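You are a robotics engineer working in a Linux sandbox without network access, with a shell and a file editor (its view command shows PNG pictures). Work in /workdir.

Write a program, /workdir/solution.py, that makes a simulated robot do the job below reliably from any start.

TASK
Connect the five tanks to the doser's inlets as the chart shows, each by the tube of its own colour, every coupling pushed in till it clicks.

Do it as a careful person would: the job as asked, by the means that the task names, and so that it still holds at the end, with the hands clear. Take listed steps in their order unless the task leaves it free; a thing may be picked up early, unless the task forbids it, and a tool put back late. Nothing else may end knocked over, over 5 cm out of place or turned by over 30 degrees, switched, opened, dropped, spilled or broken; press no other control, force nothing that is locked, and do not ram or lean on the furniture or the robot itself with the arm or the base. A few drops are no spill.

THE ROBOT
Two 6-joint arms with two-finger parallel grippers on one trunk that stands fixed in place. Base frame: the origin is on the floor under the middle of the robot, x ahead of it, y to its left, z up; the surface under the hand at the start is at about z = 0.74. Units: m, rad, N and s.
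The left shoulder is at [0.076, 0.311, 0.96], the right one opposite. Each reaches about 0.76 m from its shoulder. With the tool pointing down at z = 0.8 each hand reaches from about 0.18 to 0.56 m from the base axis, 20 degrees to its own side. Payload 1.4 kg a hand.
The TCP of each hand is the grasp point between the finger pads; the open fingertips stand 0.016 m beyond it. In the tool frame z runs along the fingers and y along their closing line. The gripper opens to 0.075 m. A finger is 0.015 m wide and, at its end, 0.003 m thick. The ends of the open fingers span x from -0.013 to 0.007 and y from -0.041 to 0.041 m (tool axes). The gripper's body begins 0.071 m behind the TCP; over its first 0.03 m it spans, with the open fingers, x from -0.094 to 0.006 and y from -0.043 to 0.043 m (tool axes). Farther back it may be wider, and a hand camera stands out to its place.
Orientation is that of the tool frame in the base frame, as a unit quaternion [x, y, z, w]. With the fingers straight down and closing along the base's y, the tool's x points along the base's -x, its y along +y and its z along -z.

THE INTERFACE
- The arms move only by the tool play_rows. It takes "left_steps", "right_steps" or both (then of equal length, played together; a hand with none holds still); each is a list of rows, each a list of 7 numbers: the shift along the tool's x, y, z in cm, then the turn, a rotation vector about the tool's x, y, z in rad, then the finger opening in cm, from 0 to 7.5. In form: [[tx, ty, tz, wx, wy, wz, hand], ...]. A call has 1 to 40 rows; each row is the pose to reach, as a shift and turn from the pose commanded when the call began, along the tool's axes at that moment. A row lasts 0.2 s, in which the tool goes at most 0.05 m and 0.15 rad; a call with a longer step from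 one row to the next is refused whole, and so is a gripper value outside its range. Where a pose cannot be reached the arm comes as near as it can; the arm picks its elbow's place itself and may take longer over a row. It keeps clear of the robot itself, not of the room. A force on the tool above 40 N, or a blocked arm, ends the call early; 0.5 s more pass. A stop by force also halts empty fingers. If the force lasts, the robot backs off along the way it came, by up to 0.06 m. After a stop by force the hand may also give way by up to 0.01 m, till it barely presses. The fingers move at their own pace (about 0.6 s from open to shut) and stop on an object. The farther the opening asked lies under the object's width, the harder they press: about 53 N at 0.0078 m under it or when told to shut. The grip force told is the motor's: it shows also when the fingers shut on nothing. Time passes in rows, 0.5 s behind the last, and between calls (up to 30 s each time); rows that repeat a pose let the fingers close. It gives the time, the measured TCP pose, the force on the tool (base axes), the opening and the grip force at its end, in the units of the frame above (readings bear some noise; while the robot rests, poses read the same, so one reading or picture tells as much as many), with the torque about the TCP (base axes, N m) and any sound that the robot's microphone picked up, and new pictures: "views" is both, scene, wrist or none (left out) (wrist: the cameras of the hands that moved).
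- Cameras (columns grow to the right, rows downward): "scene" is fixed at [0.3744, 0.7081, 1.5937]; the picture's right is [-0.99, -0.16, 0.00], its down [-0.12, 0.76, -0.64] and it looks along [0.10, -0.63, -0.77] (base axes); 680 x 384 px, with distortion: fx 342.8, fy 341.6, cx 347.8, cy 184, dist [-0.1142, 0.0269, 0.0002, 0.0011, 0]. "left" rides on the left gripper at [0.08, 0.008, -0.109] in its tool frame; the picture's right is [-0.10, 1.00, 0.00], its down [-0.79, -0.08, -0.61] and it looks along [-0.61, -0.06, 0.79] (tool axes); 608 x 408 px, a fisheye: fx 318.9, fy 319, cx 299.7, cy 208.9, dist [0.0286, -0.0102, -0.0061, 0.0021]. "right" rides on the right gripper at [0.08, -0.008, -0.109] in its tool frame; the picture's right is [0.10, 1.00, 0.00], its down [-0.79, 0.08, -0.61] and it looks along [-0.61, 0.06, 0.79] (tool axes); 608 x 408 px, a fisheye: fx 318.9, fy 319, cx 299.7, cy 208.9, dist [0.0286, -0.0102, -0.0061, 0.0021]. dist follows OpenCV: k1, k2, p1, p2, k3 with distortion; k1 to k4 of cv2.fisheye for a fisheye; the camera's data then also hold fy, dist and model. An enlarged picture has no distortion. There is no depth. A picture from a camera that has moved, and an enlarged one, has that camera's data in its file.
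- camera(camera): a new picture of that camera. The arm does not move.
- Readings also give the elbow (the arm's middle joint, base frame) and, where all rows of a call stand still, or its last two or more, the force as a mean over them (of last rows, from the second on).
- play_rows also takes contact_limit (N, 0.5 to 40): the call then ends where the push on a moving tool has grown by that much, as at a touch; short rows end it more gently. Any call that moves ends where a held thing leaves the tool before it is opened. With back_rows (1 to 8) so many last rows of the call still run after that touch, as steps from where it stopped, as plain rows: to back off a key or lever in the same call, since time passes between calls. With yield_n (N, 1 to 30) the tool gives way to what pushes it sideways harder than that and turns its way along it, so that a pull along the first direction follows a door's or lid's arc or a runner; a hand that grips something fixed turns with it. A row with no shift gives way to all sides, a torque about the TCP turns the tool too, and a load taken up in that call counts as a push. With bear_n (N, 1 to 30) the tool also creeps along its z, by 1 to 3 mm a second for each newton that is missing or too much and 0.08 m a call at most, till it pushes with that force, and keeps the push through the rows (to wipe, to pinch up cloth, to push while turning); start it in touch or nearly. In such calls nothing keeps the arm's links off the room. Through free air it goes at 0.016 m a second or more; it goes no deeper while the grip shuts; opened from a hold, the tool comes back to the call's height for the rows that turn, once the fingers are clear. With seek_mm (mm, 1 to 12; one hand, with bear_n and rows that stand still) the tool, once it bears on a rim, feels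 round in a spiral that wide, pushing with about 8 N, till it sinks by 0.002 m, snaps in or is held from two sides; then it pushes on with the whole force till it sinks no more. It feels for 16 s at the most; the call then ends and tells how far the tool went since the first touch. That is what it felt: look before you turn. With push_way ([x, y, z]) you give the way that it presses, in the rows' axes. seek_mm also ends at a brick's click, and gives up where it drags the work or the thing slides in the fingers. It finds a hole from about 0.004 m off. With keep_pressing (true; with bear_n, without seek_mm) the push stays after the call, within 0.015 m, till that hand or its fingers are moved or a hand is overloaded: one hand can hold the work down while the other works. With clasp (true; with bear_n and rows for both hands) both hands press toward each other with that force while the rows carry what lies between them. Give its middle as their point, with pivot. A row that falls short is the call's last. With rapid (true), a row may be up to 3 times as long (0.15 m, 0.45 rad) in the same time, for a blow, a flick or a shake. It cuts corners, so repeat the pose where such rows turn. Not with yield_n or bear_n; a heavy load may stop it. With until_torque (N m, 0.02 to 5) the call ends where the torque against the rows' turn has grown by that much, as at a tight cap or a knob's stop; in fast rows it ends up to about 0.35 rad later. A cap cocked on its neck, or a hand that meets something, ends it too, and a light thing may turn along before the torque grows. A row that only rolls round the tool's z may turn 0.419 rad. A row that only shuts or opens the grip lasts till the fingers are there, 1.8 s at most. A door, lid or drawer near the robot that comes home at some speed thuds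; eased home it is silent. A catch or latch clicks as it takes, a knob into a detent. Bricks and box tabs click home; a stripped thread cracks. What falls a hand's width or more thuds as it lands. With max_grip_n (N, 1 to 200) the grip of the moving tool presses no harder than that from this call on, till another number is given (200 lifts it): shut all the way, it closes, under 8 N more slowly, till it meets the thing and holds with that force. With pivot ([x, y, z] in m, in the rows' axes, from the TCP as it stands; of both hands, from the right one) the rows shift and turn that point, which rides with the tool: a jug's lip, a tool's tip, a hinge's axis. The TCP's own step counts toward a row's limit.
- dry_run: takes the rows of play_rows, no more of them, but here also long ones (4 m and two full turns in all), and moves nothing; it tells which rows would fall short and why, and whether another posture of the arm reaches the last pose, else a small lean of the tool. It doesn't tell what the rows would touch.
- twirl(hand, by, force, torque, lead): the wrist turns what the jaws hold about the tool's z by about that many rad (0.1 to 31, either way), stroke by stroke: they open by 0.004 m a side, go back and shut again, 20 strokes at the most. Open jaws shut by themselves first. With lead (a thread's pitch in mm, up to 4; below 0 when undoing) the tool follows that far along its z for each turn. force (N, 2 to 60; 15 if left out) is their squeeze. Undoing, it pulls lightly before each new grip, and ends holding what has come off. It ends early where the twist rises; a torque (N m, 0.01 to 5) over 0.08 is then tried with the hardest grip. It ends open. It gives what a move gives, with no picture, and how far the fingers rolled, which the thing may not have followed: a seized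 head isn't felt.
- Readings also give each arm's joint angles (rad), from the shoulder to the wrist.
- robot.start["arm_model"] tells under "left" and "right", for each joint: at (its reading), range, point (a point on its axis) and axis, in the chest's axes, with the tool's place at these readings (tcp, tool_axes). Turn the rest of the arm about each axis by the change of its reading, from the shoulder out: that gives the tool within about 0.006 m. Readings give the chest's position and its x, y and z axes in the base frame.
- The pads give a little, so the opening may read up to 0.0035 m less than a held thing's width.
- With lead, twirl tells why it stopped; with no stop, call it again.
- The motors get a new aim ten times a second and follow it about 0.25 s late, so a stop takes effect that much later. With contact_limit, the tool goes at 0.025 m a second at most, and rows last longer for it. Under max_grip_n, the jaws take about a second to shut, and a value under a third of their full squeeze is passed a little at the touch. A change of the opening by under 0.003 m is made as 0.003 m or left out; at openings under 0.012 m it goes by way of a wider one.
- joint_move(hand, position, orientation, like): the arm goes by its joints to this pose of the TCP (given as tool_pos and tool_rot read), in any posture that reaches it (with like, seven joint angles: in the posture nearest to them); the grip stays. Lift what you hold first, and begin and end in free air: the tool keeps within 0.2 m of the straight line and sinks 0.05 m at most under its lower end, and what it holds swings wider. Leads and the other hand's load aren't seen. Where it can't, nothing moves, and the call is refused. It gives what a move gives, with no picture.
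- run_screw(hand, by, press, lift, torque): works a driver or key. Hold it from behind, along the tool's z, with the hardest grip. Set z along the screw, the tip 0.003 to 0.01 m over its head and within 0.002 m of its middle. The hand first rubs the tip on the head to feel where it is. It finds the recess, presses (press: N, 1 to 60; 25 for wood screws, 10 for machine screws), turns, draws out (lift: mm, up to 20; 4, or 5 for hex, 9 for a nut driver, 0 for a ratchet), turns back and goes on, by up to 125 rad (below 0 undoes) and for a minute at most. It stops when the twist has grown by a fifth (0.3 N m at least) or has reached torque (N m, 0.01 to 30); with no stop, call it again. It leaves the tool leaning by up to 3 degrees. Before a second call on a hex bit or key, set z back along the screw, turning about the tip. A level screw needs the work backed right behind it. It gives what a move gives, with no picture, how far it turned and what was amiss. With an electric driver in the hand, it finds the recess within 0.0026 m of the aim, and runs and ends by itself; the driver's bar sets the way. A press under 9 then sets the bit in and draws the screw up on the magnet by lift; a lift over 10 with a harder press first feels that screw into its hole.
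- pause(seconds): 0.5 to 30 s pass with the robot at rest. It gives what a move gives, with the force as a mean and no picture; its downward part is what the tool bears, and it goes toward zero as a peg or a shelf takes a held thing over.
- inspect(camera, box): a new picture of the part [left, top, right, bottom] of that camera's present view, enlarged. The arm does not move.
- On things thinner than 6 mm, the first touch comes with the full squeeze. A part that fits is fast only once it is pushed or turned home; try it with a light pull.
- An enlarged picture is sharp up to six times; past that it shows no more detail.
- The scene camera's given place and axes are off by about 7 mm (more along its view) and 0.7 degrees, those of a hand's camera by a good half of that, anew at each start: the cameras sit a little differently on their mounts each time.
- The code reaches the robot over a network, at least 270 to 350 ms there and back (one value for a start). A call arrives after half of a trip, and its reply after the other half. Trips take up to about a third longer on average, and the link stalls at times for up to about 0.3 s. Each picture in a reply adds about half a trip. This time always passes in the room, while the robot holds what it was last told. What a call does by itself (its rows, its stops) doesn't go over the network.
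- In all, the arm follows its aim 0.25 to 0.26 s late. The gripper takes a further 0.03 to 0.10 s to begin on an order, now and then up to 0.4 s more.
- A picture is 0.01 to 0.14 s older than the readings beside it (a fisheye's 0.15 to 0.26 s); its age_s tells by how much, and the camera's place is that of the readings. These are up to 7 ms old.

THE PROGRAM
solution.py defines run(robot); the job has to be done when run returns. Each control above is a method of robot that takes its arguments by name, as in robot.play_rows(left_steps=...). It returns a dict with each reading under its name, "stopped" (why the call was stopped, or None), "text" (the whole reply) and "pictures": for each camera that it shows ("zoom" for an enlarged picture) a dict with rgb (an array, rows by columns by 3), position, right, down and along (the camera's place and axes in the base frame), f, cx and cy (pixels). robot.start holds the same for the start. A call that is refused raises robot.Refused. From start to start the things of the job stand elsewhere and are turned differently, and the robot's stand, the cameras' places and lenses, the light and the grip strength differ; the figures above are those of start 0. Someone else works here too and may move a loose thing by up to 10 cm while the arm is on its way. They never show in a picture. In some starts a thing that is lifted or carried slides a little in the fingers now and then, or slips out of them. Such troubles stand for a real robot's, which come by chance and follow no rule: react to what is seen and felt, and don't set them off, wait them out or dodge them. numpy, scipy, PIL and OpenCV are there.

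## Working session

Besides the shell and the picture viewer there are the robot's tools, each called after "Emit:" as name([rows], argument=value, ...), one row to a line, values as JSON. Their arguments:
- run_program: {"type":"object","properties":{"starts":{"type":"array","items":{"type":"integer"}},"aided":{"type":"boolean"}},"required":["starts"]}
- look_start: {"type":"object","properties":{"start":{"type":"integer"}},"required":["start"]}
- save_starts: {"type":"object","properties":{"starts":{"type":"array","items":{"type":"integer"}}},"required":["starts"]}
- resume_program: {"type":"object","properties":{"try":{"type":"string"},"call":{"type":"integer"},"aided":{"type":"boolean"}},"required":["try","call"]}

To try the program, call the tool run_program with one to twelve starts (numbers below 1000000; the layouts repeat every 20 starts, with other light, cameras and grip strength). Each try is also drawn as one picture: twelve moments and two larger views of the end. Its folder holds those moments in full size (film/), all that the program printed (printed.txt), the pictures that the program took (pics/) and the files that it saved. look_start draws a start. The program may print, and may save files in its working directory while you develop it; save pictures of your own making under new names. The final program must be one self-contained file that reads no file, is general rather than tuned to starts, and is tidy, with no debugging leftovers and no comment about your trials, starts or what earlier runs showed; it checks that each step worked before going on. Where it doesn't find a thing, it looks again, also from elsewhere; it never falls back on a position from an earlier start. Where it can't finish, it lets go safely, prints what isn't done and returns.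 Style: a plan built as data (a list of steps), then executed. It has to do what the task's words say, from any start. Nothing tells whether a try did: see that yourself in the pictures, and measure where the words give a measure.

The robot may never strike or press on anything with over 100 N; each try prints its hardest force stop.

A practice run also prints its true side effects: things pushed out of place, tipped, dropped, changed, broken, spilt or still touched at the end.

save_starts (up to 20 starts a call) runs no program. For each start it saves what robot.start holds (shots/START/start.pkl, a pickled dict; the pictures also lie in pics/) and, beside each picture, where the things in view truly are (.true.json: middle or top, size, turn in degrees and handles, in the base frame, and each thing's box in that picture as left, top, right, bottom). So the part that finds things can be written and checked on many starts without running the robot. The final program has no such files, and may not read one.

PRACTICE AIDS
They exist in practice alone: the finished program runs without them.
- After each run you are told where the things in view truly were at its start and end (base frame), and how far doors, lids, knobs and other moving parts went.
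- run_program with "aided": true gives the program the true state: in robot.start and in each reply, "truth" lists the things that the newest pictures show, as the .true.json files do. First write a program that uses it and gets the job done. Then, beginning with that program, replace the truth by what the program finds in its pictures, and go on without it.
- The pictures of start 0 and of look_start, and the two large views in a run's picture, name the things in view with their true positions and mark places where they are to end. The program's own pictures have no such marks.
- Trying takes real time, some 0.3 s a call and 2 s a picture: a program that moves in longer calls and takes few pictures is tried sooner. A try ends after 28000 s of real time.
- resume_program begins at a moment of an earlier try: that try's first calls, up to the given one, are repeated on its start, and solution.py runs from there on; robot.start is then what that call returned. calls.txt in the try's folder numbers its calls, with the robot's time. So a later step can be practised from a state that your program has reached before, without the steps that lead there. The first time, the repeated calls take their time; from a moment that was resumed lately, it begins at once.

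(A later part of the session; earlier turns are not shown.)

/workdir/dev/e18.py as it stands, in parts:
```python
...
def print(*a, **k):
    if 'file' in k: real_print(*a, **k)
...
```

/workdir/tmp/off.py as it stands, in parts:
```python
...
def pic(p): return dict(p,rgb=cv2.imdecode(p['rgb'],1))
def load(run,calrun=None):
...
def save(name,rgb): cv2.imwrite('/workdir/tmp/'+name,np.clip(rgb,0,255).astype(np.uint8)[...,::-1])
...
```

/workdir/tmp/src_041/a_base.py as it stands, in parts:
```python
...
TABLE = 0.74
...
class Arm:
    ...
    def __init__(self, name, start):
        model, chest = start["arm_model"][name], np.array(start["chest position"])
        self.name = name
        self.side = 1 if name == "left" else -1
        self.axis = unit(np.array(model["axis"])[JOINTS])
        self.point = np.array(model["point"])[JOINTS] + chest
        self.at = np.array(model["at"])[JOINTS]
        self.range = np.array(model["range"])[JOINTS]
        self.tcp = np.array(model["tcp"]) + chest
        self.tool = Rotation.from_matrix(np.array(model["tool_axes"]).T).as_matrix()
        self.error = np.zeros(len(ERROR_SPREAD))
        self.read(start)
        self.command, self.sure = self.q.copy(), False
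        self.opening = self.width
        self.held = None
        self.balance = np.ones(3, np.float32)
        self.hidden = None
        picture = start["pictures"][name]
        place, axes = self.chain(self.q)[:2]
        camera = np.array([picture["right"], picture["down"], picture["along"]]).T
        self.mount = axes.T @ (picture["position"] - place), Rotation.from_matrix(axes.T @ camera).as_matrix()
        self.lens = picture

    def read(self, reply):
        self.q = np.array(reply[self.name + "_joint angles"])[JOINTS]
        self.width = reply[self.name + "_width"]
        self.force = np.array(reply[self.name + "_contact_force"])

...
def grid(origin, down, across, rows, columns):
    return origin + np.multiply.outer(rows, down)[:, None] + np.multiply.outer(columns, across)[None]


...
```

```bash
cd /workdir; cat dev/wrap.py dev/e18.py; cat tmp/maps.py tmp/film.py tmp/lg.sh; ls runs | tail -30
```

```text
# ======== DEV WRAPPER
import pickle, time, traceback
np.set_printoptions(precision=1, suppress=True, linewidth=220)
class Spy:
    def __init__(s, robot):
        s.r = robot; s.start = robot.start; s.Refused = robot.Refused; s.n = 0; s.last = robot.start
        s.f = open('log.pkl', 'wb'); s.put('start', {}, robot.start)
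    def put(s, name, kw, r):
        r = dict(r); r['pictures'] = {k: dict(p, rgb=cv2.imencode('.jpg', p['rgb'], [cv2.IMWRITE_JPEG_QUALITY, 97, cv2.IMWRITE_JPEG_SAMPLING_FACTOR, cv2.IMWRITE_JPEG_SAMPLING_FACTOR_444])[1]) for k, p in r.get('pictures', {}).items()}
        pickle.dump((name, kw, r), s.f); s.f.flush()
    def __getattr__(s, name):
        def f(**kw):
            r = getattr(s.r, name)(**kw); s.n += 1; s.put(name, kw, r)
            if 'clock' in r: s.last = r
            if r.get('truth'): s.truth = r['truth']
            odd = [l[:170] for l in r['text'].split('\n') if not l.startswith(('left_', 'right_', 'left joints', 'right joints', 'chest', 'clock', 'stops so')) and 'of its own' not in l]
            odd = [l.replace('approached as far as the arm can', '').replace('(1 is at the shoulder)', '') for l in odd if 'as much as was asked' not in l]
            if odd: say('!!', odd)
            return r
        return f
LOG = open('dev.txt', 'w')
def say(*a):
    print(f'[{SPY.n}]', *a, file=LOG, flush=True)
def keep(tag, obj):
    pickle.dump(obj, open(f'{tag}.pkl', 'wb'))
import os
ARGS = []
def spy_on(owner, name, show):
    f = getattr(owner, name) if owner else globals()[name]
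    def g(*a, **k):
        if name.startswith('sight_s') or name.startswith('sight_t'): ARGS.append((name, SPY.n, copy.deepcopy(a[1:]))); keep('args', ARGS)
        try: r = f(*a, **k)
        except Trouble as e:
            say(name, 'TROUBLE', e); raise
        t = show(r, *a, **k)
        if t is not None: say(name, *t)
        return r
    setattr(owner, name, g) if owner else globals().__setitem__(name, g)
def tr(colour, near):
    c = [t for t in SPY.__dict__.get('truth', []) if t['name'] == colour + ' coupling']
    if not c: return None
    t = min(c, key=lambda t: np.linalg.norm(np.array(t['centre']) - near))
    return (np.array(t['centre']) * 1000).astype(int).tolist(), t['yaw'], t['tilt']
def gs(g): return f'{g.colour} {(g.point[:2]*1000).astype(int)} yaw {g.yaw/DEG:.0f} reach {g.reach*100:.0f} {"F" if g.flipped else ""} t{g.tilt/DEG:.0f} l{g.lean/DEG:.0f} o{g.opening*1000:.0f} c{g.cost:.1f}'
spy_on(None, 'sight_sleeve', lambda r, v, c, p, y, s: (v.arm.name[0], r[0] * 1000, round(r[1] / DEG), 'true', tr(c, r[0])))
spy_on(None, 'sight_tube', lambda r, v, c, p, y, s: (v.arm.name[0], (r[0] - p) * 1000, round((r[1] - y) / DEG)))
spy_on(None, 'sight_held', lambda r, v, c: (r[0] * 1000, 'tilt %.1f yaw %.1f' % (np.arctan2(r[1][2], -r[1][0]) / DEG, r[1][1] / DEG), 'at', (v.tcp + v.tool @ (r[0] + 0.003 * r[1])) * 1000, 'true', tr(c, v.tcp)))
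spy_on(None, 'sight_hole', lambda r, v, row, s: (r if r is None else r * 1000, (r is not None) and (r - s) * 1000))
spy_on(None, 'sight_gap', lambda r, v, c, row, s: (c, row.kind, r and round(r * 1000, 1), tr(c, s)))
spy_on(None, 'resting_place', lambda r, a, t, *_: (gs(r[1]),))
spy_on(Job, 'plan_connection', lambda r, j, e: ([gs(g) for g in r[0][1].values()], ' '.join(u[0] + l[0] for u, l, _ in j.table.covers)))
spy_on(Job, 'plan_shift', lambda r, j, c, h, t: (round(c, 1), t or '', [(k, round(v)) for k, _, v in h], [gs(g) for g in r[0][1].values()], r[1][2][:2] * 1000, round(r[1][2][3] / DEG)) if r else (round(c, 1), [(k, round(v)) for k, _, v in h]))
spy_on(None, 'sweeping', lambda r, a, t, b: r and (a.name[0], t.colour, round(b.foot(t.spot(a.side, 0)[0]) * 1000), r[0][:3] * 1000, r[0][3:] / DEG, r[1][:3] * 1000))
spy_on(None, 'laying_place', lambda r, a, t: (r * 1000,))
spy_on(Rig, 'grip', lambda r, rig, o: ([(a.name[0], a.width, a.pose()[:3] * 1000, int(a.pose()[4] / DEG)) for a in o],) if 0.0 in o.values() else None)
spy_on(Job, 'press', lambda r, j, a, tip, p, t, F, af: (max(F), r, round(t / DEG), 'aim', p * 1000, 'at', a.locate(tip) * 1000, a.force))
def save_cal(j):
    keep('cal', ([a.error for a in j.arms], {k: r.values for k, r in j.bench.rows.items()}, [a.balance for a in j.arms], [a.hidden for a in j.arms]))
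    say([r.values * [1000, 1000, 1000, 57.3] for r in j.bench.rows.values()])
    for a in j.arms: say(a.error * np.r_[[57.3] * 6, [1000] * 3, 57.3, 57.3, [1000] * 3, [57.3] * 3])
spy_on(Job, 'find_sockets', lambda r, j: save_cal(j))
def shot(tag=''):
    r = SPY.r.camera(camera='scene'); SPY.n += 1; SPY.put('camera', {'tag': tag}, r)
import sys, types, zlib, copy
def register():
    m = types.ModuleType(__name__); m.__dict__.update(globals()); sys.modules[__name__] = m
def snapshot(job, extra=None):
    register(); r = job.rig.robot; job.rig.robot = None; rgb = job.table and job.table.rgb
    if job.table: job.table.rgb = None
    for a in job.arms: a.lens = dict(a.lens, rgb=np.zeros_like(a.lens['rgb']))
    open(f'state{SPY.n}.z', 'wb').write(zlib.compress(pickle.dumps((job, extra)), 1))
    job.rig.robot = r
    if job.table: job.table.rgb = rgb
def restore(run, n):
    register(); job, extra = pickle.loads(zlib.decompress(open(f'/workdir/runs/{run}/state{n}.z', 'rb').read()))
    job.rig.robot = SPY; SPY.n = n; save_cal(job)
    return job, extra

STORY = []
STEPS = 'find_sockets read_chart map_table choose sweep take shift lay lift regrasp present plug check_couplings push_home park'.split()
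DEPTH = [0]
def stepper(name):
    f = getattr(Job, name)
    def g(job, *a, **k):
        if DEPTH[0]: return f(job, *a, **k)
        DEPTH[0] += 1; say('==', name); held = job.holding and job.holding[0].held.colour[0]
        try: r = f(job, *a, **k)
        except Trouble as e:
            say('END', e); STORY.append(f'[{SPY.n} {name}: {str(e)[:60]}]'); shot('end'); raise
        finally: DEPTH[0] -= 1
        if name == 'map_table': snapshot(job)
        elif name != 'choose' and job.table: shot(name)
        if name == 'shift': STORY.append('s' + held)
        if name == 'sweep': STORY.append('W' + a[0].name[0])
        if name == 'plug': STORY.append('P')
        if name == 'push_home': STORY.append('H')
        if name == 'lay': STORY.append('L')
        if name == 'lift': STORY.append(job.holding[0].held.colour[0])
        STORY.job = job
        return r
    setattr(Job, name, g)
class Story(list): job = None
STORY = Story()
for n in STEPS: stepper(n)
real_run, real_print = run, print
def print(*a, **k):
    if 'file' in k: real_print(*a, **k)
def run(robot):
    global SPY
    SPY = Spy(robot)
    try: real_run(SPY)
    except Exception: STORY.append(traceback.format_exc()[-600:])
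    real_print(len(STORY.job.bench.connected) if STORY.job else None, SPY.n, *STORY)
exec(open('tmp/off.py').read())
# maps.py run [a:b] scale
import zlib,types
run=sys.argv[1]; L,arms,bench=load(run); ims=[]
ns=sorted(int(os.path.basename(f)[5:-2]) for f in glob.glob(f'runs/{run}/state*.z'))
if len(sys.argv)>2: ns=ns[slice(*[int(v) if v else None for v in sys.argv[2].split(':')])]
class U(pickle.Unpickler):
    def find_class(s,m,n): return globals()[n] if n in globals() and isinstance(globals()[n],type) else super().find_class(m,n)
import io
def state(run,n): return U(io.BytesIO(zlib.decompress(open(f'runs/{run}/state{n}.z','rb').read()))).load()[0]
for n in ns:
    job=state(run,n); n0=n-4*len(TABLE_VIEWS[job.setbacks%3][1]); ks=[k for k in looks(L) if n0<k<=n and L[k][0]!="camera"]
    m=TableMap(job.bench,[v for k in ks for v in views_at(L,arms,k)]); ims.append(draw_x(m,str(n)))
if len(ims)%2: ims.append(ims[0]*0)
h=len(ims)//2; sc=float(sys.argv[3]) if len(sys.argv)>3 else .75
save('a.jpg',cv2.resize(np.hstack([np.vstack(ims[:h]),np.vstack(ims[h:])]),None,fx=sc,fy=sc,interpolation=cv2.INTER_AREA))
exec(open('tmp/off.py').read())
# film.py run sel cols scale : sel = 'scene' or list of call numbers
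run=sys.argv[1]; L=read_log(run); ims=[]; cols=int(sys.argv[3]); sc=float(sys.argv[4])
sel=sys.argv[2]
ns=[n for n,(nm,kw,r) in enumerate(L) if n and 'scene' in r['pictures']] if sel.startswith('scene') else list(map(int,sel.split(',')))
if ':' in sel: ns=ns[slice(*[int(v) if v else None for v in sel.split(':')[1:]])]
for n in ns:
    for k,p in L[n][2]['pictures'].items():
        im=pic(p)['rgb']
        im=im[70:384,215:470] if k=='scene' else im[::-1,::-1]
        if k=='scene': im=np.ascontiguousarray(np.rot90(im,-1)); f=sc*400/im.shape[1]
        else: f=sc*400/im.shape[1]
        im=cv2.resize(im,None,fx=f,fy=f,interpolation=cv2.INTER_CUBIC if f>1 else cv2.INTER_AREA); cv2.putText(im,f"{n} {L[n][1].get('tag','')}",(4,16),0,.55,(255,0,0),2); ims.append(im)
H=max(i.shape[0] for i in ims);W=max(i.shape[1] for i in ims)
ims=[np.pad(i,((0,H-i.shape[0]),(0,W-i.shape[1]),(0,0))) for i in ims]
while len(ims)%cols: ims.append(ims[0]*0)
save('a.jpg',np.vstack([np.hstack(ims[r:r+cols]) for r in range(0,len(ims),cols)]))
#!/bin/bash
# lg.sh run from to
awk -v a=$2 -v b=$3 '{n=substr($1,2,length($1)-2)+0} n>=a&&n<=b' /workdir/runs/$1/dev.txt | sed 's/np.float64//g;s/array//g;s/  */ /g;s/(the readings are.*//;s/; the commanded.*//' | grep -v "as much as was\|== choose\|== map" | cut -c1-${4:-200}
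038_start123
038_start124
038_start125
038_start126
038_start127
038_start128
038_start131
038_start132
038_start139
039_start121
040_start129
040_start138
040_start141
040_start143
040_start144
040_start146
040_start147
040_start148
040_start161
040_start167
041_start130
041_start133
041_start134
041_start135
041_start136
041_start137
041_start140
041_start158
041_start178
041_start181
```

```bash
cd /workdir; grep -E "plan_|END|sweeping" runs/041_start135/dev.txt | cut -c1-220; python tmp/maps.py 041_start135 0: 0.7
```

```text
[25] plan_shift 67.7  [('yellow', 5)] ['yellow [417 317] yaw 96 reach 4  t0 l-10 o12 c5.4'] [380.6 312.2] 102
[56] plan_shift 40.8 {'green', 'yellow'} [] ['yellow [ 331 -219] yaw -106 reach 0 F t0 l-0 o33 c0.4'] [ 427.3 -233.7] 94
[87] plan_shift 7.6  [] ['red [448 527] yaw 83 reach 0  t0 l-10 o32 c0.5'] [420.7 529.3] 92
[120] plan_shift 7.3  [] ['green [392  28] yaw -95 reach 15 F t0 l-0 o12 c4.5'] [379.6  23.8] 86
[152] plan_shift 9.5  [] ['green [390 461] yaw 91 reach 0  t0 l-0 o33 c0.0'] [312.3 515.7] 102
[184] plan_shift 0.2 []
[184] plan_connection ['yellow [381 341] yaw 99 reach 0  t0 l-0 o28 c0.0', 'yellow [ 428 -235] yaw -84 reach 0  t0 l0 o33 c0.0'] gp gp gp
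[293] plan_shift 0.2 []
[293] plan_connection ['green [318 517] yaw 102 reach 0  t47 l0 o30 c-1.0', 'green [384 -60] yaw -79 reach 0  t0 l0 o25 c0.0'] gp gp gp gp
[368] plan_shift 0.1 []
[368] plan_connection ['purple [348 547] yaw 93 reach 0  t47 l0 o33 c-1.0', 'purple [351 -34] yaw -88 reach 0 F t0 l-0 o33 c0.4'] 
[444] plan_shift 0.0 []
[444] plan_connection ['red [421 529] yaw 89 reach 0  t0 l-0 o33 c0.0', 'red [416 -53] yaw -96 reach 0 F t0 l-0 o33 c0.4'] 
[545] plan_shift 0.0 []
[545] plan_connection ['blue [289 439] yaw 87 reach 0  t0 l-0 o33 c0.0', 'blue [ 281 -130] yaw -86 reach 0 F t0 l-0 o33 c0.4'] 
[568] END the right hand missed its tube
[582] END no loose tube is seen
[610] END no loose tube is seen
[619] END no loose tube is seen
[632] END no loose tube is seen
[660] END no loose tube is seen
[669] END no loose tube is seen
[682] END no loose tube is seen
[710] END no loose tube is seen
[719] END no loose tube is seen
[732] END no loose tube is seen
[760] END no loose tube is seen
[769] END no loose tube is seen
[782] END no loose tube is seen
[810] END no loose tube is seen
```

View /workdir/tmp/a.jpg

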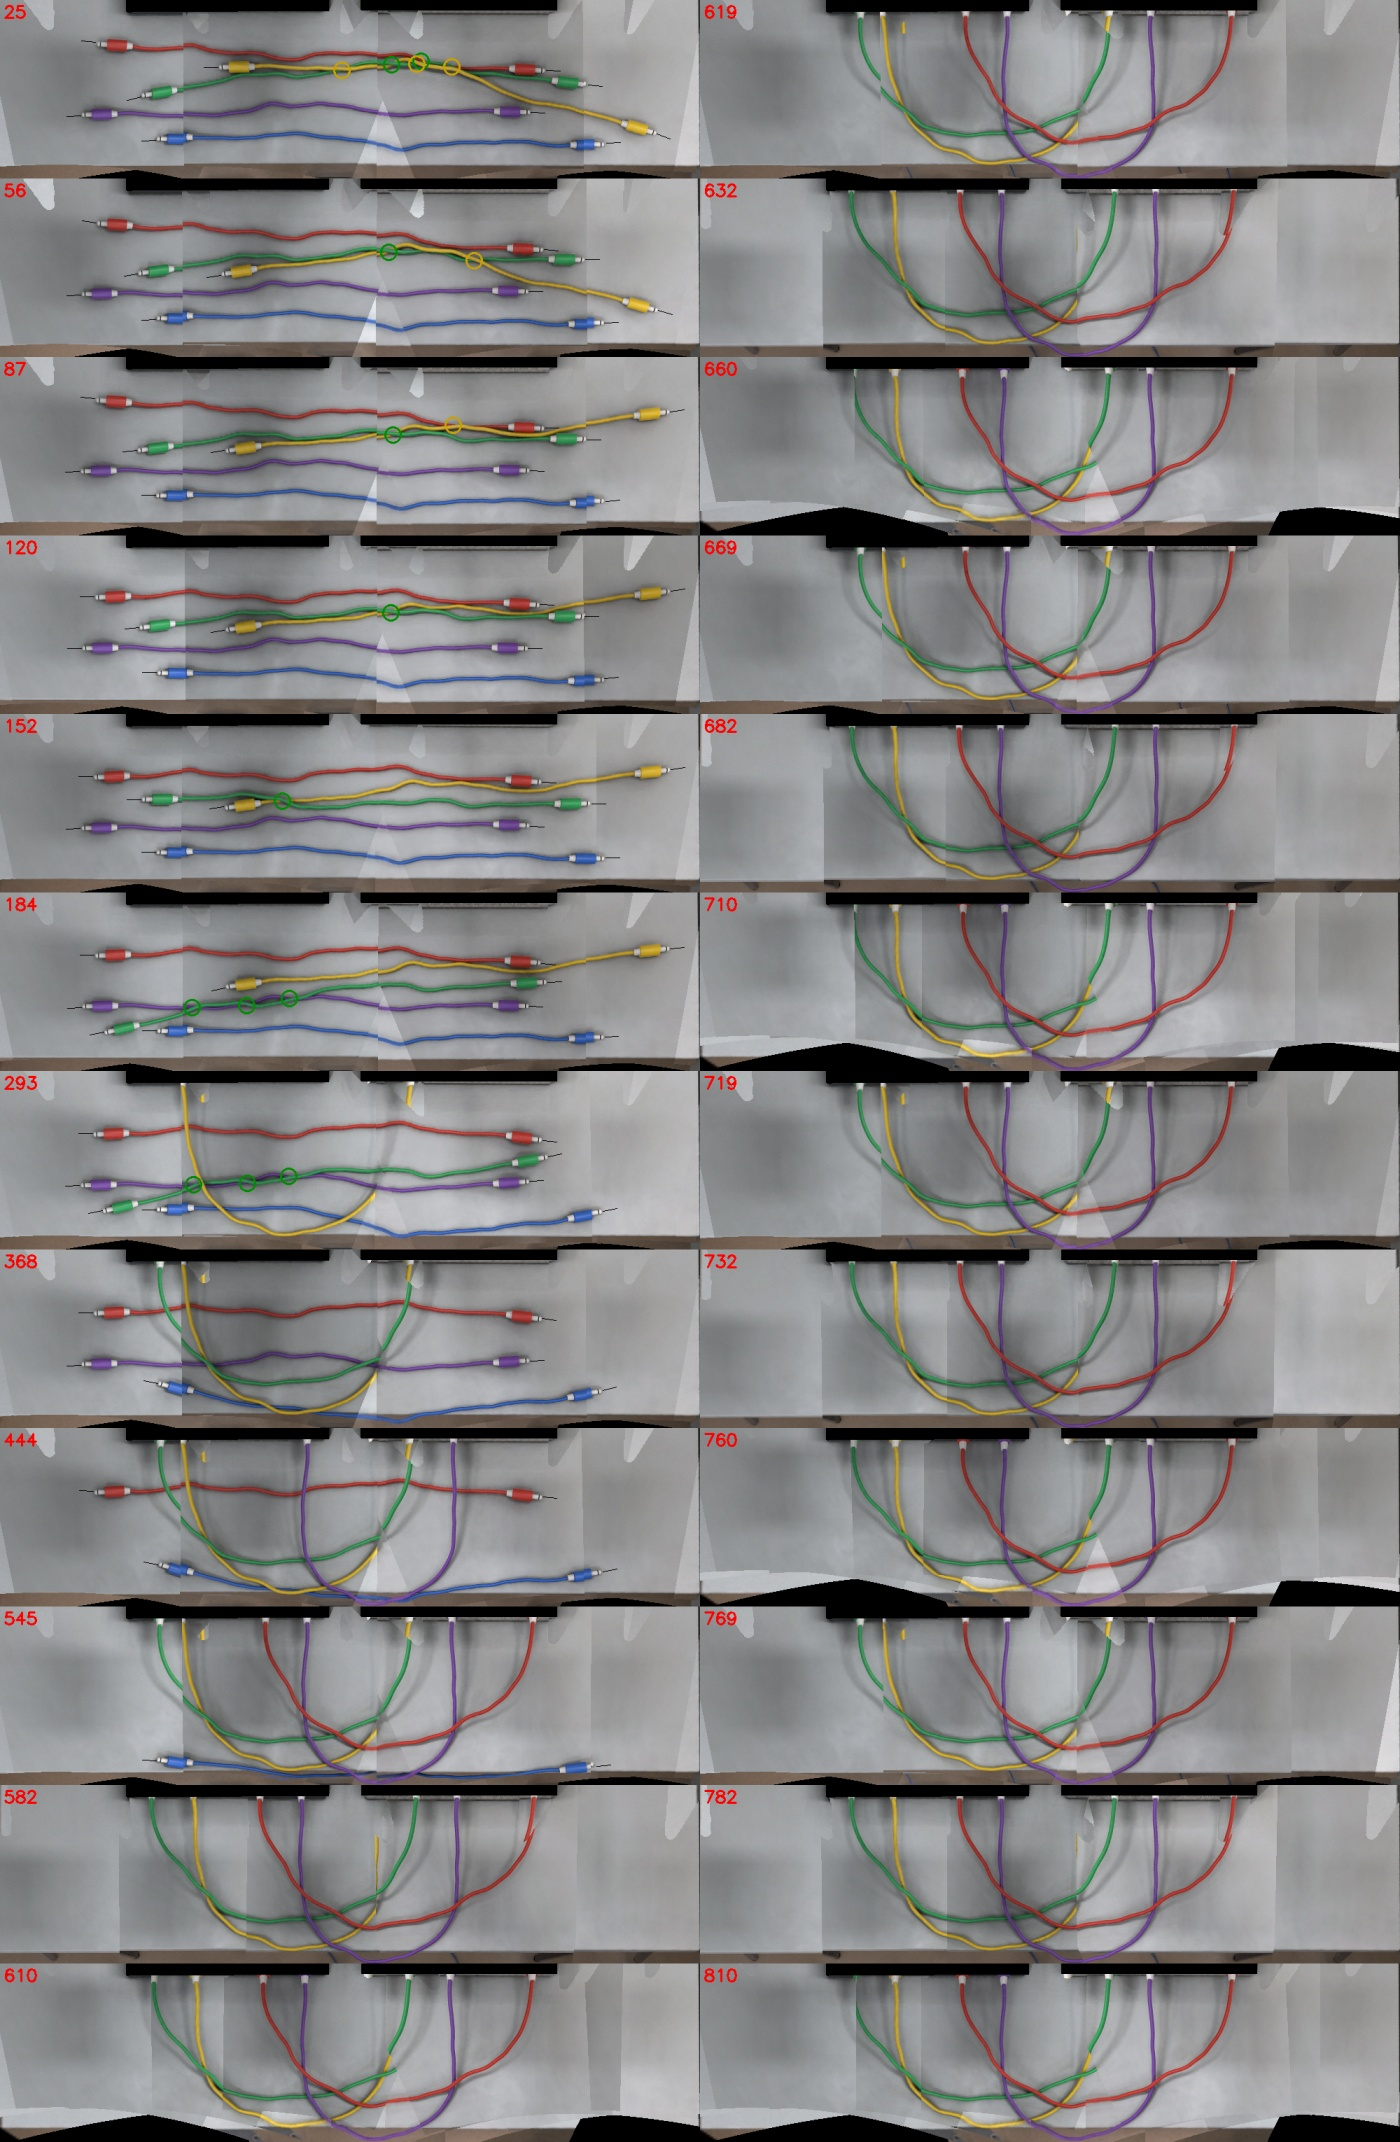

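```bash
cd /workdir; bash tmp/lg.sh 041_start135 545 570 220; grep -E "plan_|END|sweeping" runs/041_start181/dev.txt | cut -c1-220 | head -30; python tmp/maps.py 041_start181 0:12 0.7
```

```text
[545] plan_shift 0.0 []
[545] plan_connection ['blue [289 439] yaw 87 reach 0 t0 l-0 o33 c0.0', 'blue [ 281 -130] yaw -86 reach 0 F t0 l-0 o33 c0.4'] 
[545] == take
[548] sight_sleeve l [284.5 438.3 748. ] 81 true None
[549] sight_sleeve r [ 280.1 -126. 749.8] -83 true None
[553] sight_sleeve l [284.1 437.9 748. ] 81 true None
[554] sight_sleeve r [ 279.1 -127. 749.7] -83 true None
[559] grip [('l', 0.0133, ([283.1, 437.5, 757. ]), 0), ('r', 0.016, ([ 281.2, -127.2, 757.2]), 0)]
[565] !! ['heard: thud, thud']
[568] END the right hand missed its tube
[25] sweeping l green 9 [444.5 345.9 755.1] [ 90.  -0. -33.] [413.  345.9 756. ]
[49] sweeping l green 14 [441.3 349.6 755.1] [ 90.  -0. -33.] [410.6 349.6 756. ]
[73] plan_shift 78.5  [] ['yellow [368 356] yaw 77 reach 9  t0 l-10 o19 c3.2'] [408.1 452.2] 86
[107] plan_shift 35.3  [] ['purple [434  36] yaw -74 reach 0 F t0 l-18 o22 c11.0'] [396.  -71.9] 78
[143] plan_shift 20.6  [('green', 6)] ['green [427 346] yaw 95 reach 4  t0 l-25 o12 c5.9'] [353.5 343.7] 102
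[175] plan_shift 10.6 []
[175] plan_connection ['green [348 378] yaw 100 reach 0  t0 l-0 o31 c0.0', 'green [ 354 -198] yaw -99 reach 0 F t0 l-0 o33 c0.4'] yr yr
[274] plan_shift 35.9  [('yellow', 12), ('yellow', 12), ('purple', 10)] ['yellow [416 -47] yaw -87 reach 0 F t0 l-18 o22 c11.9'] [374.1 -46.3] 76
[291] END the right hand missed its tube
[306] sweeping r red 11 [434.7  27.6 754.3] [-43.1  33.4  38.2] [395.5  27.6 756.1]
[330] plan_shift 36.6  [('yellow', 12), ('yellow', 13), ('purple', 7)] ['yellow [409 531] yaw 100 reach 0  t0 l-0 o22 c12.0'] [397.6 574.8] 102
[369] plan_shift 25.2  [('yellow', 17)] ['yellow [400  -5] yaw -95 reach 0 F t0 l-10 o22 c17.0'] [353.5 -11.5] 62
[407] plan_shift 15.7  [('yellow', 7)] ['yellow [408 557] yaw 91 reach 0  t0 l-0 o22 c7.3'] [380.5 565.4] 110
[444] plan_shift 6.7 []
[444] plan_connection ['yellow [386 569] yaw 107 reach 0  t0 l-0 o33 c0.0', 'yellow [364  -2] yaw -107 reach 0 F t0 l-0 o22 c2.1'] yr yp yp yp yr yr yr
[550] plan_shift 41.3  [('red', 60)] ['red [436 597] yaw 74 reach 0  t0 l-0 o33 c0.0'] [372.8 638.2] 106
[588] plan_shift 52.1  [('red', 60)] ['purple [375 504] yaw 97 reach 0  t0 l-0 o27 c0.0'] [374.1 533.1] 96
[626] plan_shift 50.9 [('red', 60)]
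[626] plan_connection ['purple [376 530] yaw 100 reach 0  t0 l-0 o23 c0.5', 'purple [386 -47] yaw -91 reach 0 F t0 l-0 o33 c0.4'] 
[734] plan_shift 63.9 [('red', 60)]
[734] plan_connection ['blue [273 433] yaw 71 reach 0  t0 l-0 o33 c0.0', 'blue [ 273 -140] yaw -82 reach 0  t0 l0 o33 c0.0'] 
[840] plan_shift 98.0 [('red', 60)]
[840] plan_connection TROUBLE no tube can be taken
[840] END no tube can be taken
[868] plan_shift 97.9 [('red', 60)]
[868] plan_connection TROUBLE no tube can be taken
[868] END no tube can be taken
[877] plan_shift 98.0 [('red', 60)]
[877] plan_connection TROUBLE no tube can be taken
[877] END no tube can be taken
```

View /workdir/tmp/a.jpg

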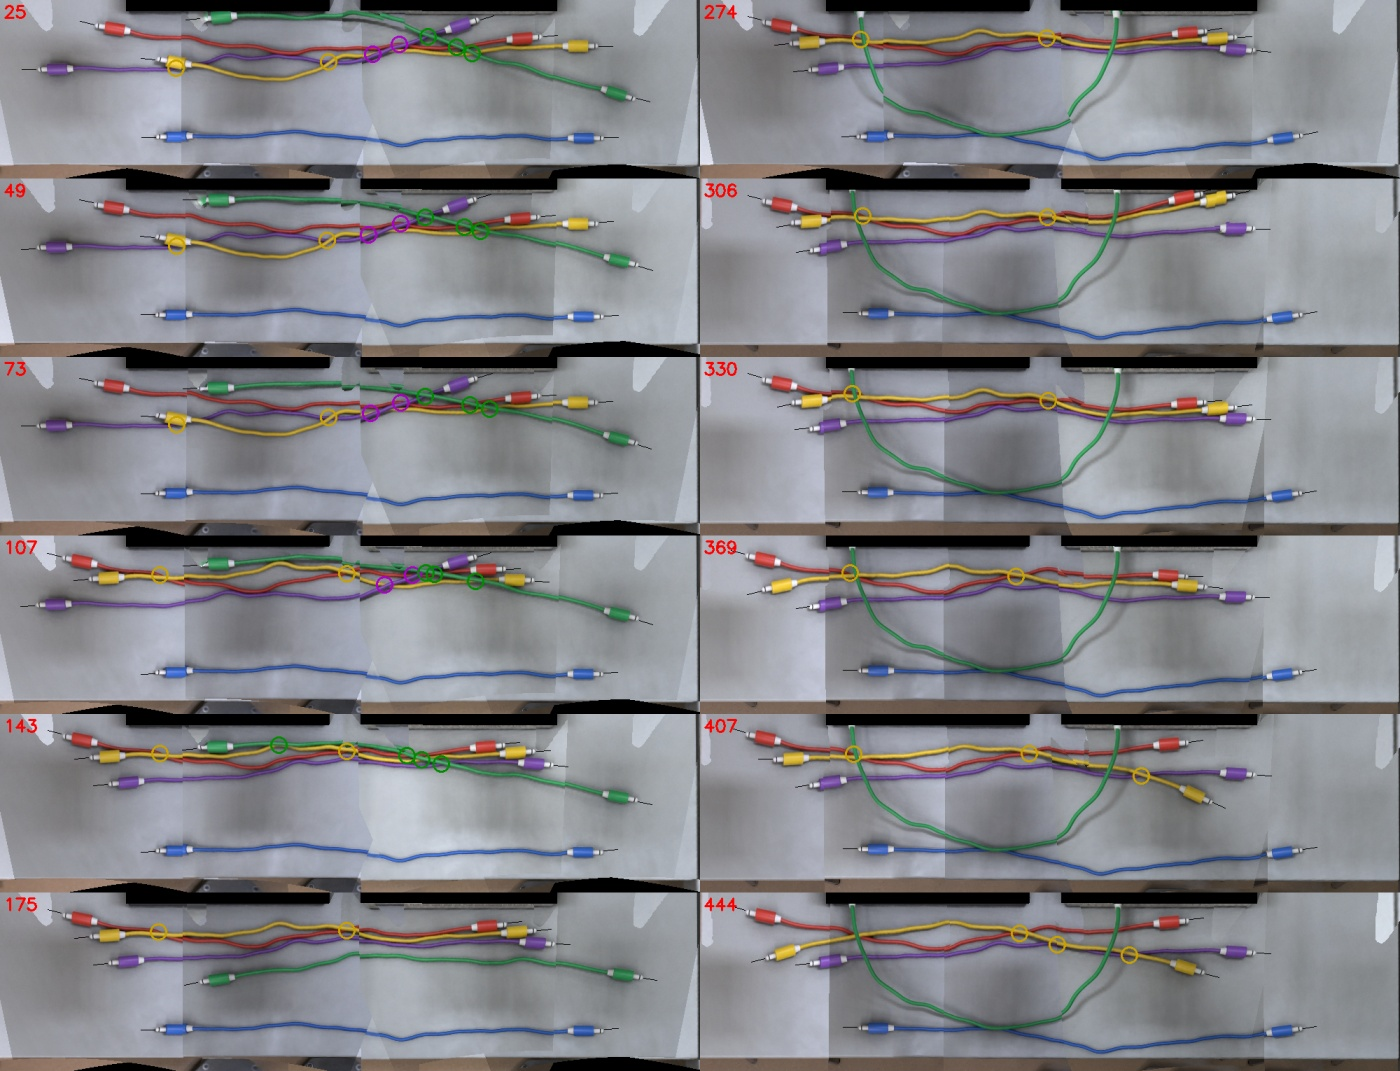

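```bash
cd /workdir; bash tmp/lg.sh 041_start181 175 274 120 | grep "=="; cat tmp/off.py | head -70
```

```text
[175] == take
[195] == lift
[199] == regrasp
[219] == regrasp
[240] == present
[247] == plug
[255] == plug
[274] == take
import pickle,sys,time,glob,os
for f in sorted(glob.glob('/workdir/src/*.py')): exec(compile(open(f).read(),f,'exec'))
np.set_printoptions(precision=1,suppress=True,linewidth=220)
def read_log(run):
    L=[]; f=open(f'/workdir/runs/{run}/log.pkl','rb')
    while True:
        try: L.append(pickle.load(f))
        except EOFError: break
    return L
def clean(h):
    parts=cv2.connectedComponents(h.astype(np.uint8))[1]; return (np.isin(parts,parts[-1])&(parts>0)).astype(np.float32)
def pic(p): return dict(p,rgb=cv2.imdecode(p['rgb'],1))
def load(run,calrun=None):
    L=read_log(run); st=dict(read_log(calrun)[0][2] if calrun else L[0][2]); st['pictures']={k:pic(p) for k,p in st['pictures'].items()}
    arms=[Arm(h,st) for h in('left','right')]; bench=None
    c=f'/workdir/runs/{calrun or run}/cal.pkl'
    if os.path.exists(c):
        C=pickle.load(open(c,'rb'))
        for a,e,b,h in zip(arms,C[0],C[2],C[3]): a.error,a.balance,a.hidden=e,b,clean(h)
        rows={k:Row(k,v[:3]) for k,v in C[1].items()}
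        for k in rows: rows[k].values=C[1][k]
        bench=Bench(rows)
    return L,arms,bench
def views_at(L,arms,n):
    k=n
    while 'clock' not in L[k][2]: k-=1
    for a in arms: a.read(L[k][2])
    name,kw,r=L[n]
    return [View(a,pic(r['pictures'][key])) for a in arms for key in (['zoom'] if kw.get('camera')==a.name and name=='inspect' else [a.name]) if key in r['pictures']]
def looks(L): return [n for n,(name,kw,r) in enumerate(L) if n and r['pictures']]
def save(name,rgb): cv2.imwrite('/workdir/tmp/'+name,np.clip(rgb,0,255).astype(np.uint8)[...,::-1])
def draw_map(m):
    im=np.clip(m.rgb*1.1,0,255).astype(np.uint8).copy()
    for i,t in enumerate(m.tubes.values()):
        for c in m.cells(t.line)[::6]: im[c[0],c[1]]=0
        for sd in t.loose:
            p,y=t.spot(sd,0); cv2.line(im,*m.cells(np.array([p,p+0.04*heading(y)]))[:,::-1].tolist(),(0,0,0),1)
        cv2.putText(im,f'{t.colour[0]}{t.covered}:{len(t.line)}',(10+i*90,20),0,.6,(255,255,0),1)
    return im
FIRST={s:f'022_start{s}' for s in (0,1,2,3,4,6,7,8,9,11,13,15)}|{s:f'023_start{s}' for s in (14,16,17,18,19)}|{s:f'021_start{s}' for s in (5,10,12)}
def table_at(run,n,plugged=()):
    L,arms,bench=load(run); ns=[k for k in looks(L) if k<=n and L[k][0]=='play_rows'][-2:]
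    for i,c in enumerate(COLOURS): bench.numbers[c,'rack']=[3,1,0,2,4][i]; bench.numbers[c,'doser']=[4,0,1,3,2][i]
    bench.plugged={(c,k) for c in plugged for k in PITCH}
    return TableMap(bench,[v for k in ns for v in views_at(L,arms,k)]),arms
BGR=dict(red=(255,0,0),yellow=(200,160,0),green=(0,140,0),blue=(0,0,255),purple=(170,0,200))
def draw_x(m,tag=''):
    im=np.clip(m.rgb*1.15,0,255).astype(np.uint8).copy()
    for t in m.tubes.values():
        for sd in t.loose:
            p,y=t.spot(sd,0); cv2.line(im,*m.cells(np.array([p+0.03*heading(y),p+0.05*heading(y)]))[:,::-1].tolist(),(0,0,0),1)
    for c,_,p in m.covers: cv2.circle(im,m.cells(p)[::-1].tolist(),11,BGR[c],2)
    cv2.putText(im,tag,(75,90),0,.8,(255,0,0),2)
    return im[65:,70:1070]
```

```bash
cd /workdir; cat > tmp/top.py <<'EOF'
exec(open('tmp/off.py').read())
# top.py run a b [cols] : scene shots between calls a and b, laid flat on the table
run=sys.argv[1]; L,arms,bench=load(run); a,b=map(int,sys.argv[2:4]); cols=int(sys.argv[4]) if len(sys.argv)>4 else 2; ims=[]
pts=grid(np.array([bench.face+0.01,bench.middle+0.52,TABLE+0.003]),-X,-Y,np.arange(0,0.28,0.0015),np.arange(0,1.0,0.0015))
for n,(nm,kw,r) in enumerate(L):
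    if a<=n<=b and n and 'scene' in r['pictures']:
        p=pic(r['pictures']['scene']); R=np.array([p['right'],p['down'],p['along']])
        K=np.array([[p['f'],0,p['cx']],[0,p.get('fy',p['f']),p['cy']],[0,0,1]])
        px=cv2.projectPoints(((pts-p['position'])@R.T).reshape(-1,3),np.zeros(3),np.zeros(3),K,np.array(p['dist']))[0].reshape(*pts.shape[:2],2).astype(np.float32)
        im=cv2.remap(p['rgb'],px[...,0],px[...,1],cv2.INTER_CUBIC); cv2.putText(im,f"{n} {kw.get('tag','')}",(4,16),0,.55,(255,0,0),2); ims.append(im)
while len(ims)%cols: ims.append(ims[0]*0)
save('a.jpg',np.vstack([np.hstack(ims[r:r+cols]) for r in range(0,len(ims),cols)]))
EOF
python tmp/top.py 041_start181 175 274
```

```text
(no output)
```

View /workdir/tmp/a.jpg

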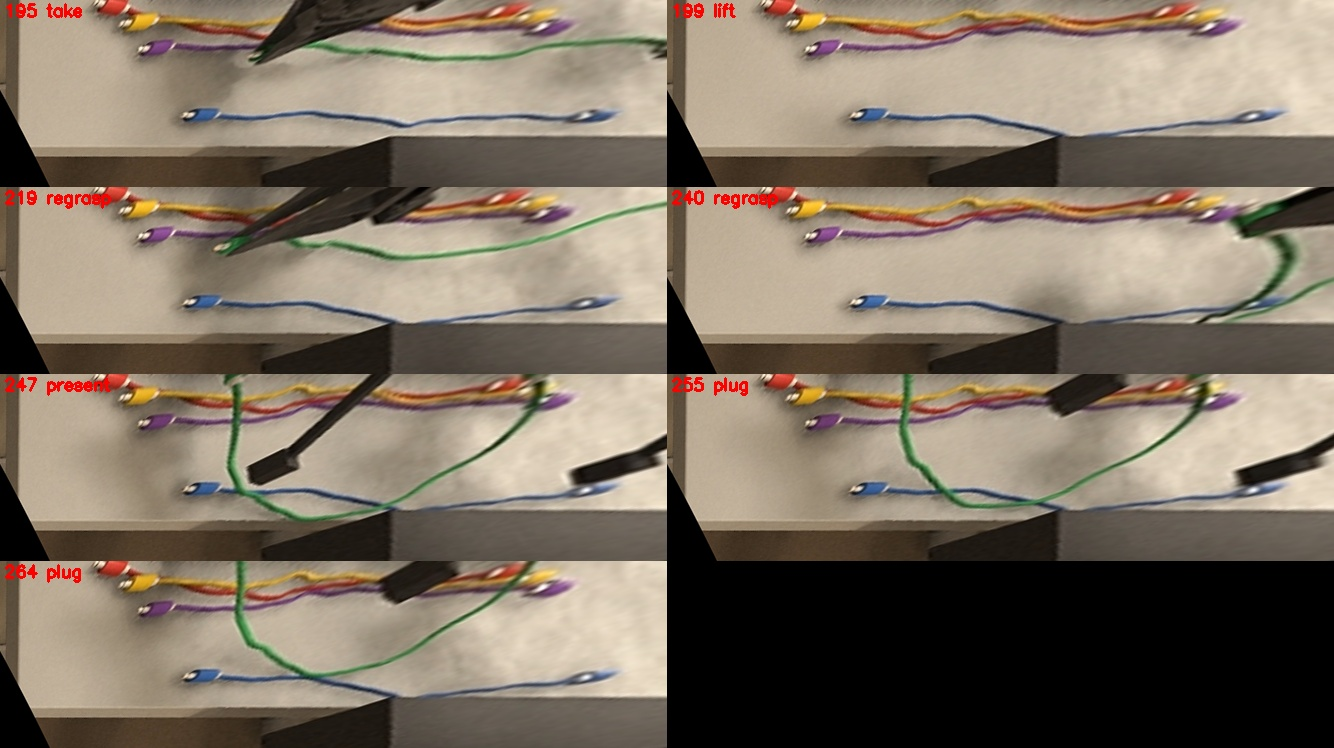

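```bash
cd /workdir; python tmp/maps.py 041_start181 11:17 0.9; grep -E "^\[[0-9]+\] \[array" runs/041_start181/dev.txt | head -2; cat tmp/w13.py tmp/w15.py
```

```text
[15] [array([456.8, 365.7, 790.2,  -0. ]), array([457. ,  35.5, 789.7,  -0.1])]
src=open('tmp/w12.py').read().split('J=[')[0]; exec(src)
_b=best_shift
def best_shift(arm,g,t,h):
    r=_b(arm,g,t,h); print(arm.name,g.colour,'r',g.reach,'c%.1f'%g.cost,'after %.1f'%r[0],None if r[1] is None else (r[1][:2]-g.point[:2])*1000); return r
_o=Job.plan_shift
def ps(j,c,h): print('cost',c,h); return _o(j,c,h)
Job.plan_shift=ps
for n in sys.argv[2].split(','): print(one((sys.argv[1],int(n)))[1])
exec(open('tmp/off.py').read())
import zlib,io
class U(pickle.Unpickler):
    def find_class(s,m,n): return globals()[n] if n in globals() and isinstance(globals()[n],type) else super().find_class(m,n)
def why(bench,arm,pose):
    q=arm.solve(pose)
    if q is None: return 'noik'
    bad=[f'j{k}={q[k]:.2f}' for k in range(6) if not(max(arm.range[k,0],ROOM[k,0])+.08<q[k]<min(arm.range[k,1],ROOM[k,1])-.08)]
    points, reckoned = (hand_points(arm, frame, 0.008) for frame in (arm.frame(q), arm.chain(q)))
    t=(reckoned[:, 0] - np.interp(reckoned[:, 2], *TRUNK)).min()
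    if t<0.002: bad.append(f'trunk{t*1000:.0f}')
    for k,(row, low, high) in enumerate(bench.boxes()):
        out = np.abs(row.local(points) - (low + high) / 2) - (high - low) / 2
        d=(np.linalg.norm(np.maximum(out, 0), axis=1) + np.minimum(out.max(1), 0))
        if d.min()<0.002: bad.append(f'box{k}:p{d.argmin()}:{d.min()*1000:.0f}')
    return ' '.join(bad) or 'ok'
if __name__=='__main__':
  for a in sys.argv[1:]:
    run,n,c,s=a.split(':'); job=U(io.BytesIO(zlib.decompress(open(f'runs/{run}/state{n}.z','rb').read()))).load()[0]
    arm=job.arms[s=='R']; b=job.bench; t=job.table.tubes[c]; print(a,arm.range.round(2).tolist() if a==sys.argv[1] else '')
    for reach in (0.03,):
      for way in (1,-1):
        point, tip = t.spot(arm.side, reach)[0], np.array([-0.002, 0, FINGERTIP]); back=b.foot(point)
        behind = np.r_[point[0] + back - 0.003, point[1], TABLE + 0.0015]
        print(reach,way,behind*1000,[why(b,arm,placing(tip, behind, way*y*DEG, 0, -way*l*DEG)) for y,l in((90,30),(90,35),(90,40),(75,35))])
```

View /workdir/tmp/a.jpg

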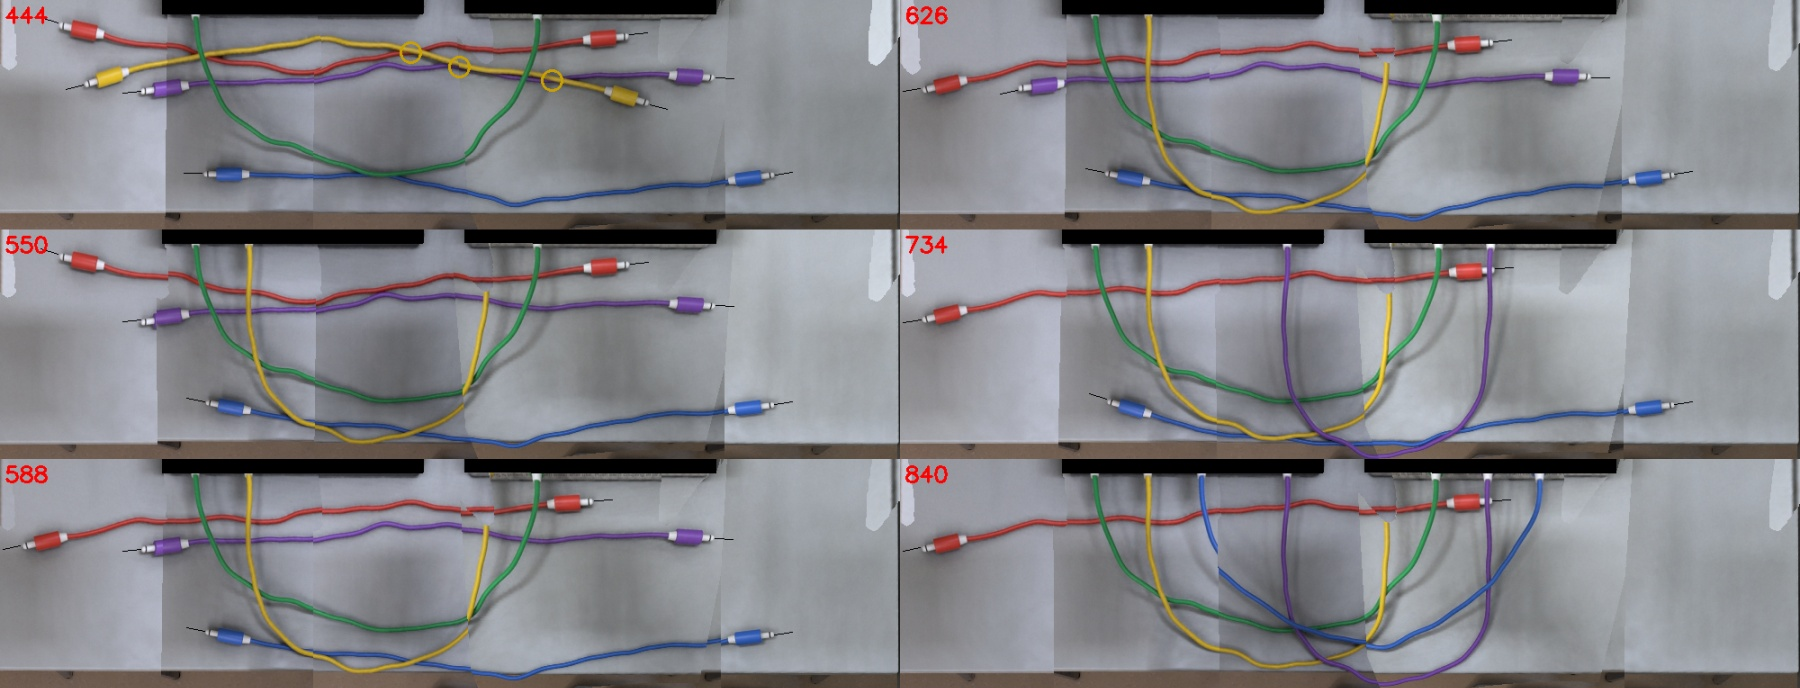

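```bash
cd /workdir; cat tmp/w12.py; cat > tmp/w16.py <<'EOF'
exec(open('tmp/off.py').read())
import zlib,io
class U(pickle.Unpickler):
    def find_class(s,m,n): return globals()[n] if n in globals() and isinstance(globals()[n],type) else super().find_class(m,n)
# front-most tube's farthest point and sleeves per map
for d in sorted(sum((glob.glob(f'runs/{p}*') for p in sys.argv[1:]),[])):
    ns=sorted(int(os.path.basename(f)[5:-2]) for f in glob.glob(f'{d}/state*.z')); out=[]; last=-1
    for n in ns:
        job=U(io.BytesIO(zlib.decompress(open(f'{d}/state{n}.z','rb').read()))).load()[0]; b=job.bench
        if len(b.connected)==last and n!=ns[0] or not job.table.tubes: continue
        last=len(b.connected)
        t=min(job.table.tubes.values(),key=lambda t:t.line[:,0].min()); bk=(b.face-t.line[:,0])*1000
        out.append(f'{t.colour[0]}{bk[0]:.0f}/{bk.max():.0f}/{bk[-1]:.0f}')
    print(d[5:],*out)
EOF
python tmp/w16.py 040 041 038
```

```text
exec(open('tmp/off.py').read())
# w12.py run:n,n,... ... : replan at saved states
import zlib,io
from multiprocessing import Pool
class U(pickle.Unpickler):
    def find_class(s,m,n): return globals()[n] if n in globals() and isinstance(globals()[n],type) else super().find_class(m,n)
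def one(a):
    run,n=a; L,arms,bench=load(run)
    job=U(io.BytesIO(zlib.decompress(open(f'runs/{run}/state{n}.z','rb').read()))).load()[0]
    if not hasattr(job,'tries'): job.tries=Counter(('shift',*x) for x in job.shifted)
    n0=n-4*len(TABLE_VIEWS[job.setbacks%3][1]); ks=[k for k in looks(L) if n0<k<=n and L[k][0]!='camera']
    m=job.table=TableMap(job.bench,[v for k in ks for v in views_at(L,arms,k)]); b=job.bench; t0=time.time()
    im=np.ascontiguousarray(draw_x(m,f'{run[-3:]} {n}'))
    pts=grid(m.corner,-X,-Y,np.arange(320)/1000,np.arange(1160)/1000)[65:,70:1070]
    for c in b.connected: im[np.abs(b.depth(c,pts))<0.0006]=BGR[c]
    try: st=job.choose()
    except Trouble as e: return im,f'{run} {n} {e}'
    if not st: return im,'done'
    o,cost=best_order(b,{c:t.line for c,t in m.tubes.items()},[c[:2] for c in m.covers],[])
    for a,g in st[0][1].items():
        cv2.drawMarker(im,(m.cells(g.point)[::-1]-[70,65]).tolist(),(255,255,255),0,18,2)
        if st[1][0]=='shift': cv2.arrowedLine(im,*(m.cells(np.array([g.point,st[1][2][:3]]))[:,::-1]-[70,65]).tolist(),(255,255,0),2)
    return im,f"{run} {n} {''.join(k[0] for k in o)} {cost:.1f} {st[1][0]} "+' '.join(f'{g.colour[0]}{a.name[0].upper()} r{g.reach*100:.0f} c{g.cost:.1f}' for a,g in st[0][1].items())+f' {time.time()-t0:.0f}s'
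J=[(a.split(':')[0],int(n)) for a in sys.argv[1:] for n in a.split(':')[1].split(',')]
R=Pool(2).map(one,J); ims=[r[0] for r in R]
for r in R: print(r[1])
if len(ims)%2: ims.append(ims[0]*0)
h=len(ims)//2
save('a.jpg',cv2.resize(np.hstack([np.vstack(ims[:h]),np.vstack(ims[h:])]),None,fx=.7,fy=.7,interpolation=cv2.INTER_AREA))
038_start120 b174/174/119 b235/235/113 r109/109/51 r109/109/51 r109/109/52
038_start121 b179/193/183 b180/197/182 b180/218/181 b182/220/182 r59/59/24
038_start122 b195/195/172 b199/199/172 b199/215/173 g106/146/104 g106/159/103
038_start123 b189/196/184 b188/215/183 b192/224/182 g147/147/75 p83/121/121
038_start124 p147/161/153 r119/126/107 g149/151/55 r119/213/113 r122/226/111
038_start125 b174/195/189 b174/203/189 b174/212/189 b174/227/189 b174/230/188
038_start126 b179/199/195 b179/211/196 b180/219/196 b179/222/196 g81/95/85
038_start127 b198/200/181 b198/199/181 p115/184/145 g80/167/117 y19/74/70
038_start128 b181/185/147 b181/207/147 b180/208/146 b184/215/145 r84/126/126
038_start131 b195/202/188 b195/216/189 b195/227/188 b196/231/189 g132/147/121
038_start132 b196/196/61 b185/185/84 b183/184/84 b186/197/84 p169/186/184
038_start139 b183/196/182 b182/224/182 b183/237/183 p143/155/140 g108/136/104
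040_start129 b198/200/182 b198/220/182 b198/221/182 b198/219/181 p121/189/139
040_start138 r192/192/14 p100/162/132 g72/106/106 g74/168/109
040_start141 b178/194/183 b177/207/183 b176/214/183 b176/222/183 b177/224/182
040_start143 b189/198/184 p73/145/145 p72/145/145 p72/144/144 p73/145/145
040_start144 p148/161/151 r114/126/109 g141/141/54 r115/210/112 r119/221/116
040_start146 b180/200/197 b180/210/197 b179/227/199 b180/231/200 r101/168/104
040_start147 b198/200/182 b197/208/182 b197/222/182 b198/224/182 g103/210/120
040_start148 b182/186/146 b183/191/146 g117/127/92 g116/157/157 g119/205/156
040_start161 b180/193/182 b177/193/183 b177/218/183 g137/145/125 g137/184/124
040_start167 b199/201/181 b199/204/181 b199/206/180 b199/210/181 p115/198/145
041_start130 b180/184/155 p138/153/147 g120/124/103 g122/199/103 g150/208/107
041_start133 b176/198/192 b177/217/191 p111/151/141 p137/154/138 r71/114/95
041_start134 b101/152/146 g92/225/203 g92/226/203 b104/151/151 r136/155/134
041_start135 b183/199/191 b182/220/192 b183/230/192 b187/232/195 b207/228/215
041_start136 b183/183/141 p143/188/188 p143/187/187 b181/189/145 b181/204/144
041_start137 b189/190/167 b189/194/167 b190/206/167 b190/218/167 g139/195/105
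041_start140 b175/175/119 b236/236/123 r109/112/50 r110/115/50
041_start158 r193/193/13 r131/167/41 p101/164/143 g65/98/86 g66/105/86
041_start178 r191/191/13 b178/228/172 p99/155/117 g62/121/102 g62/130/102
041_start181 b180/192/182 b179/212/182 b182/225/183 b183/224/183 r78/78/33
```

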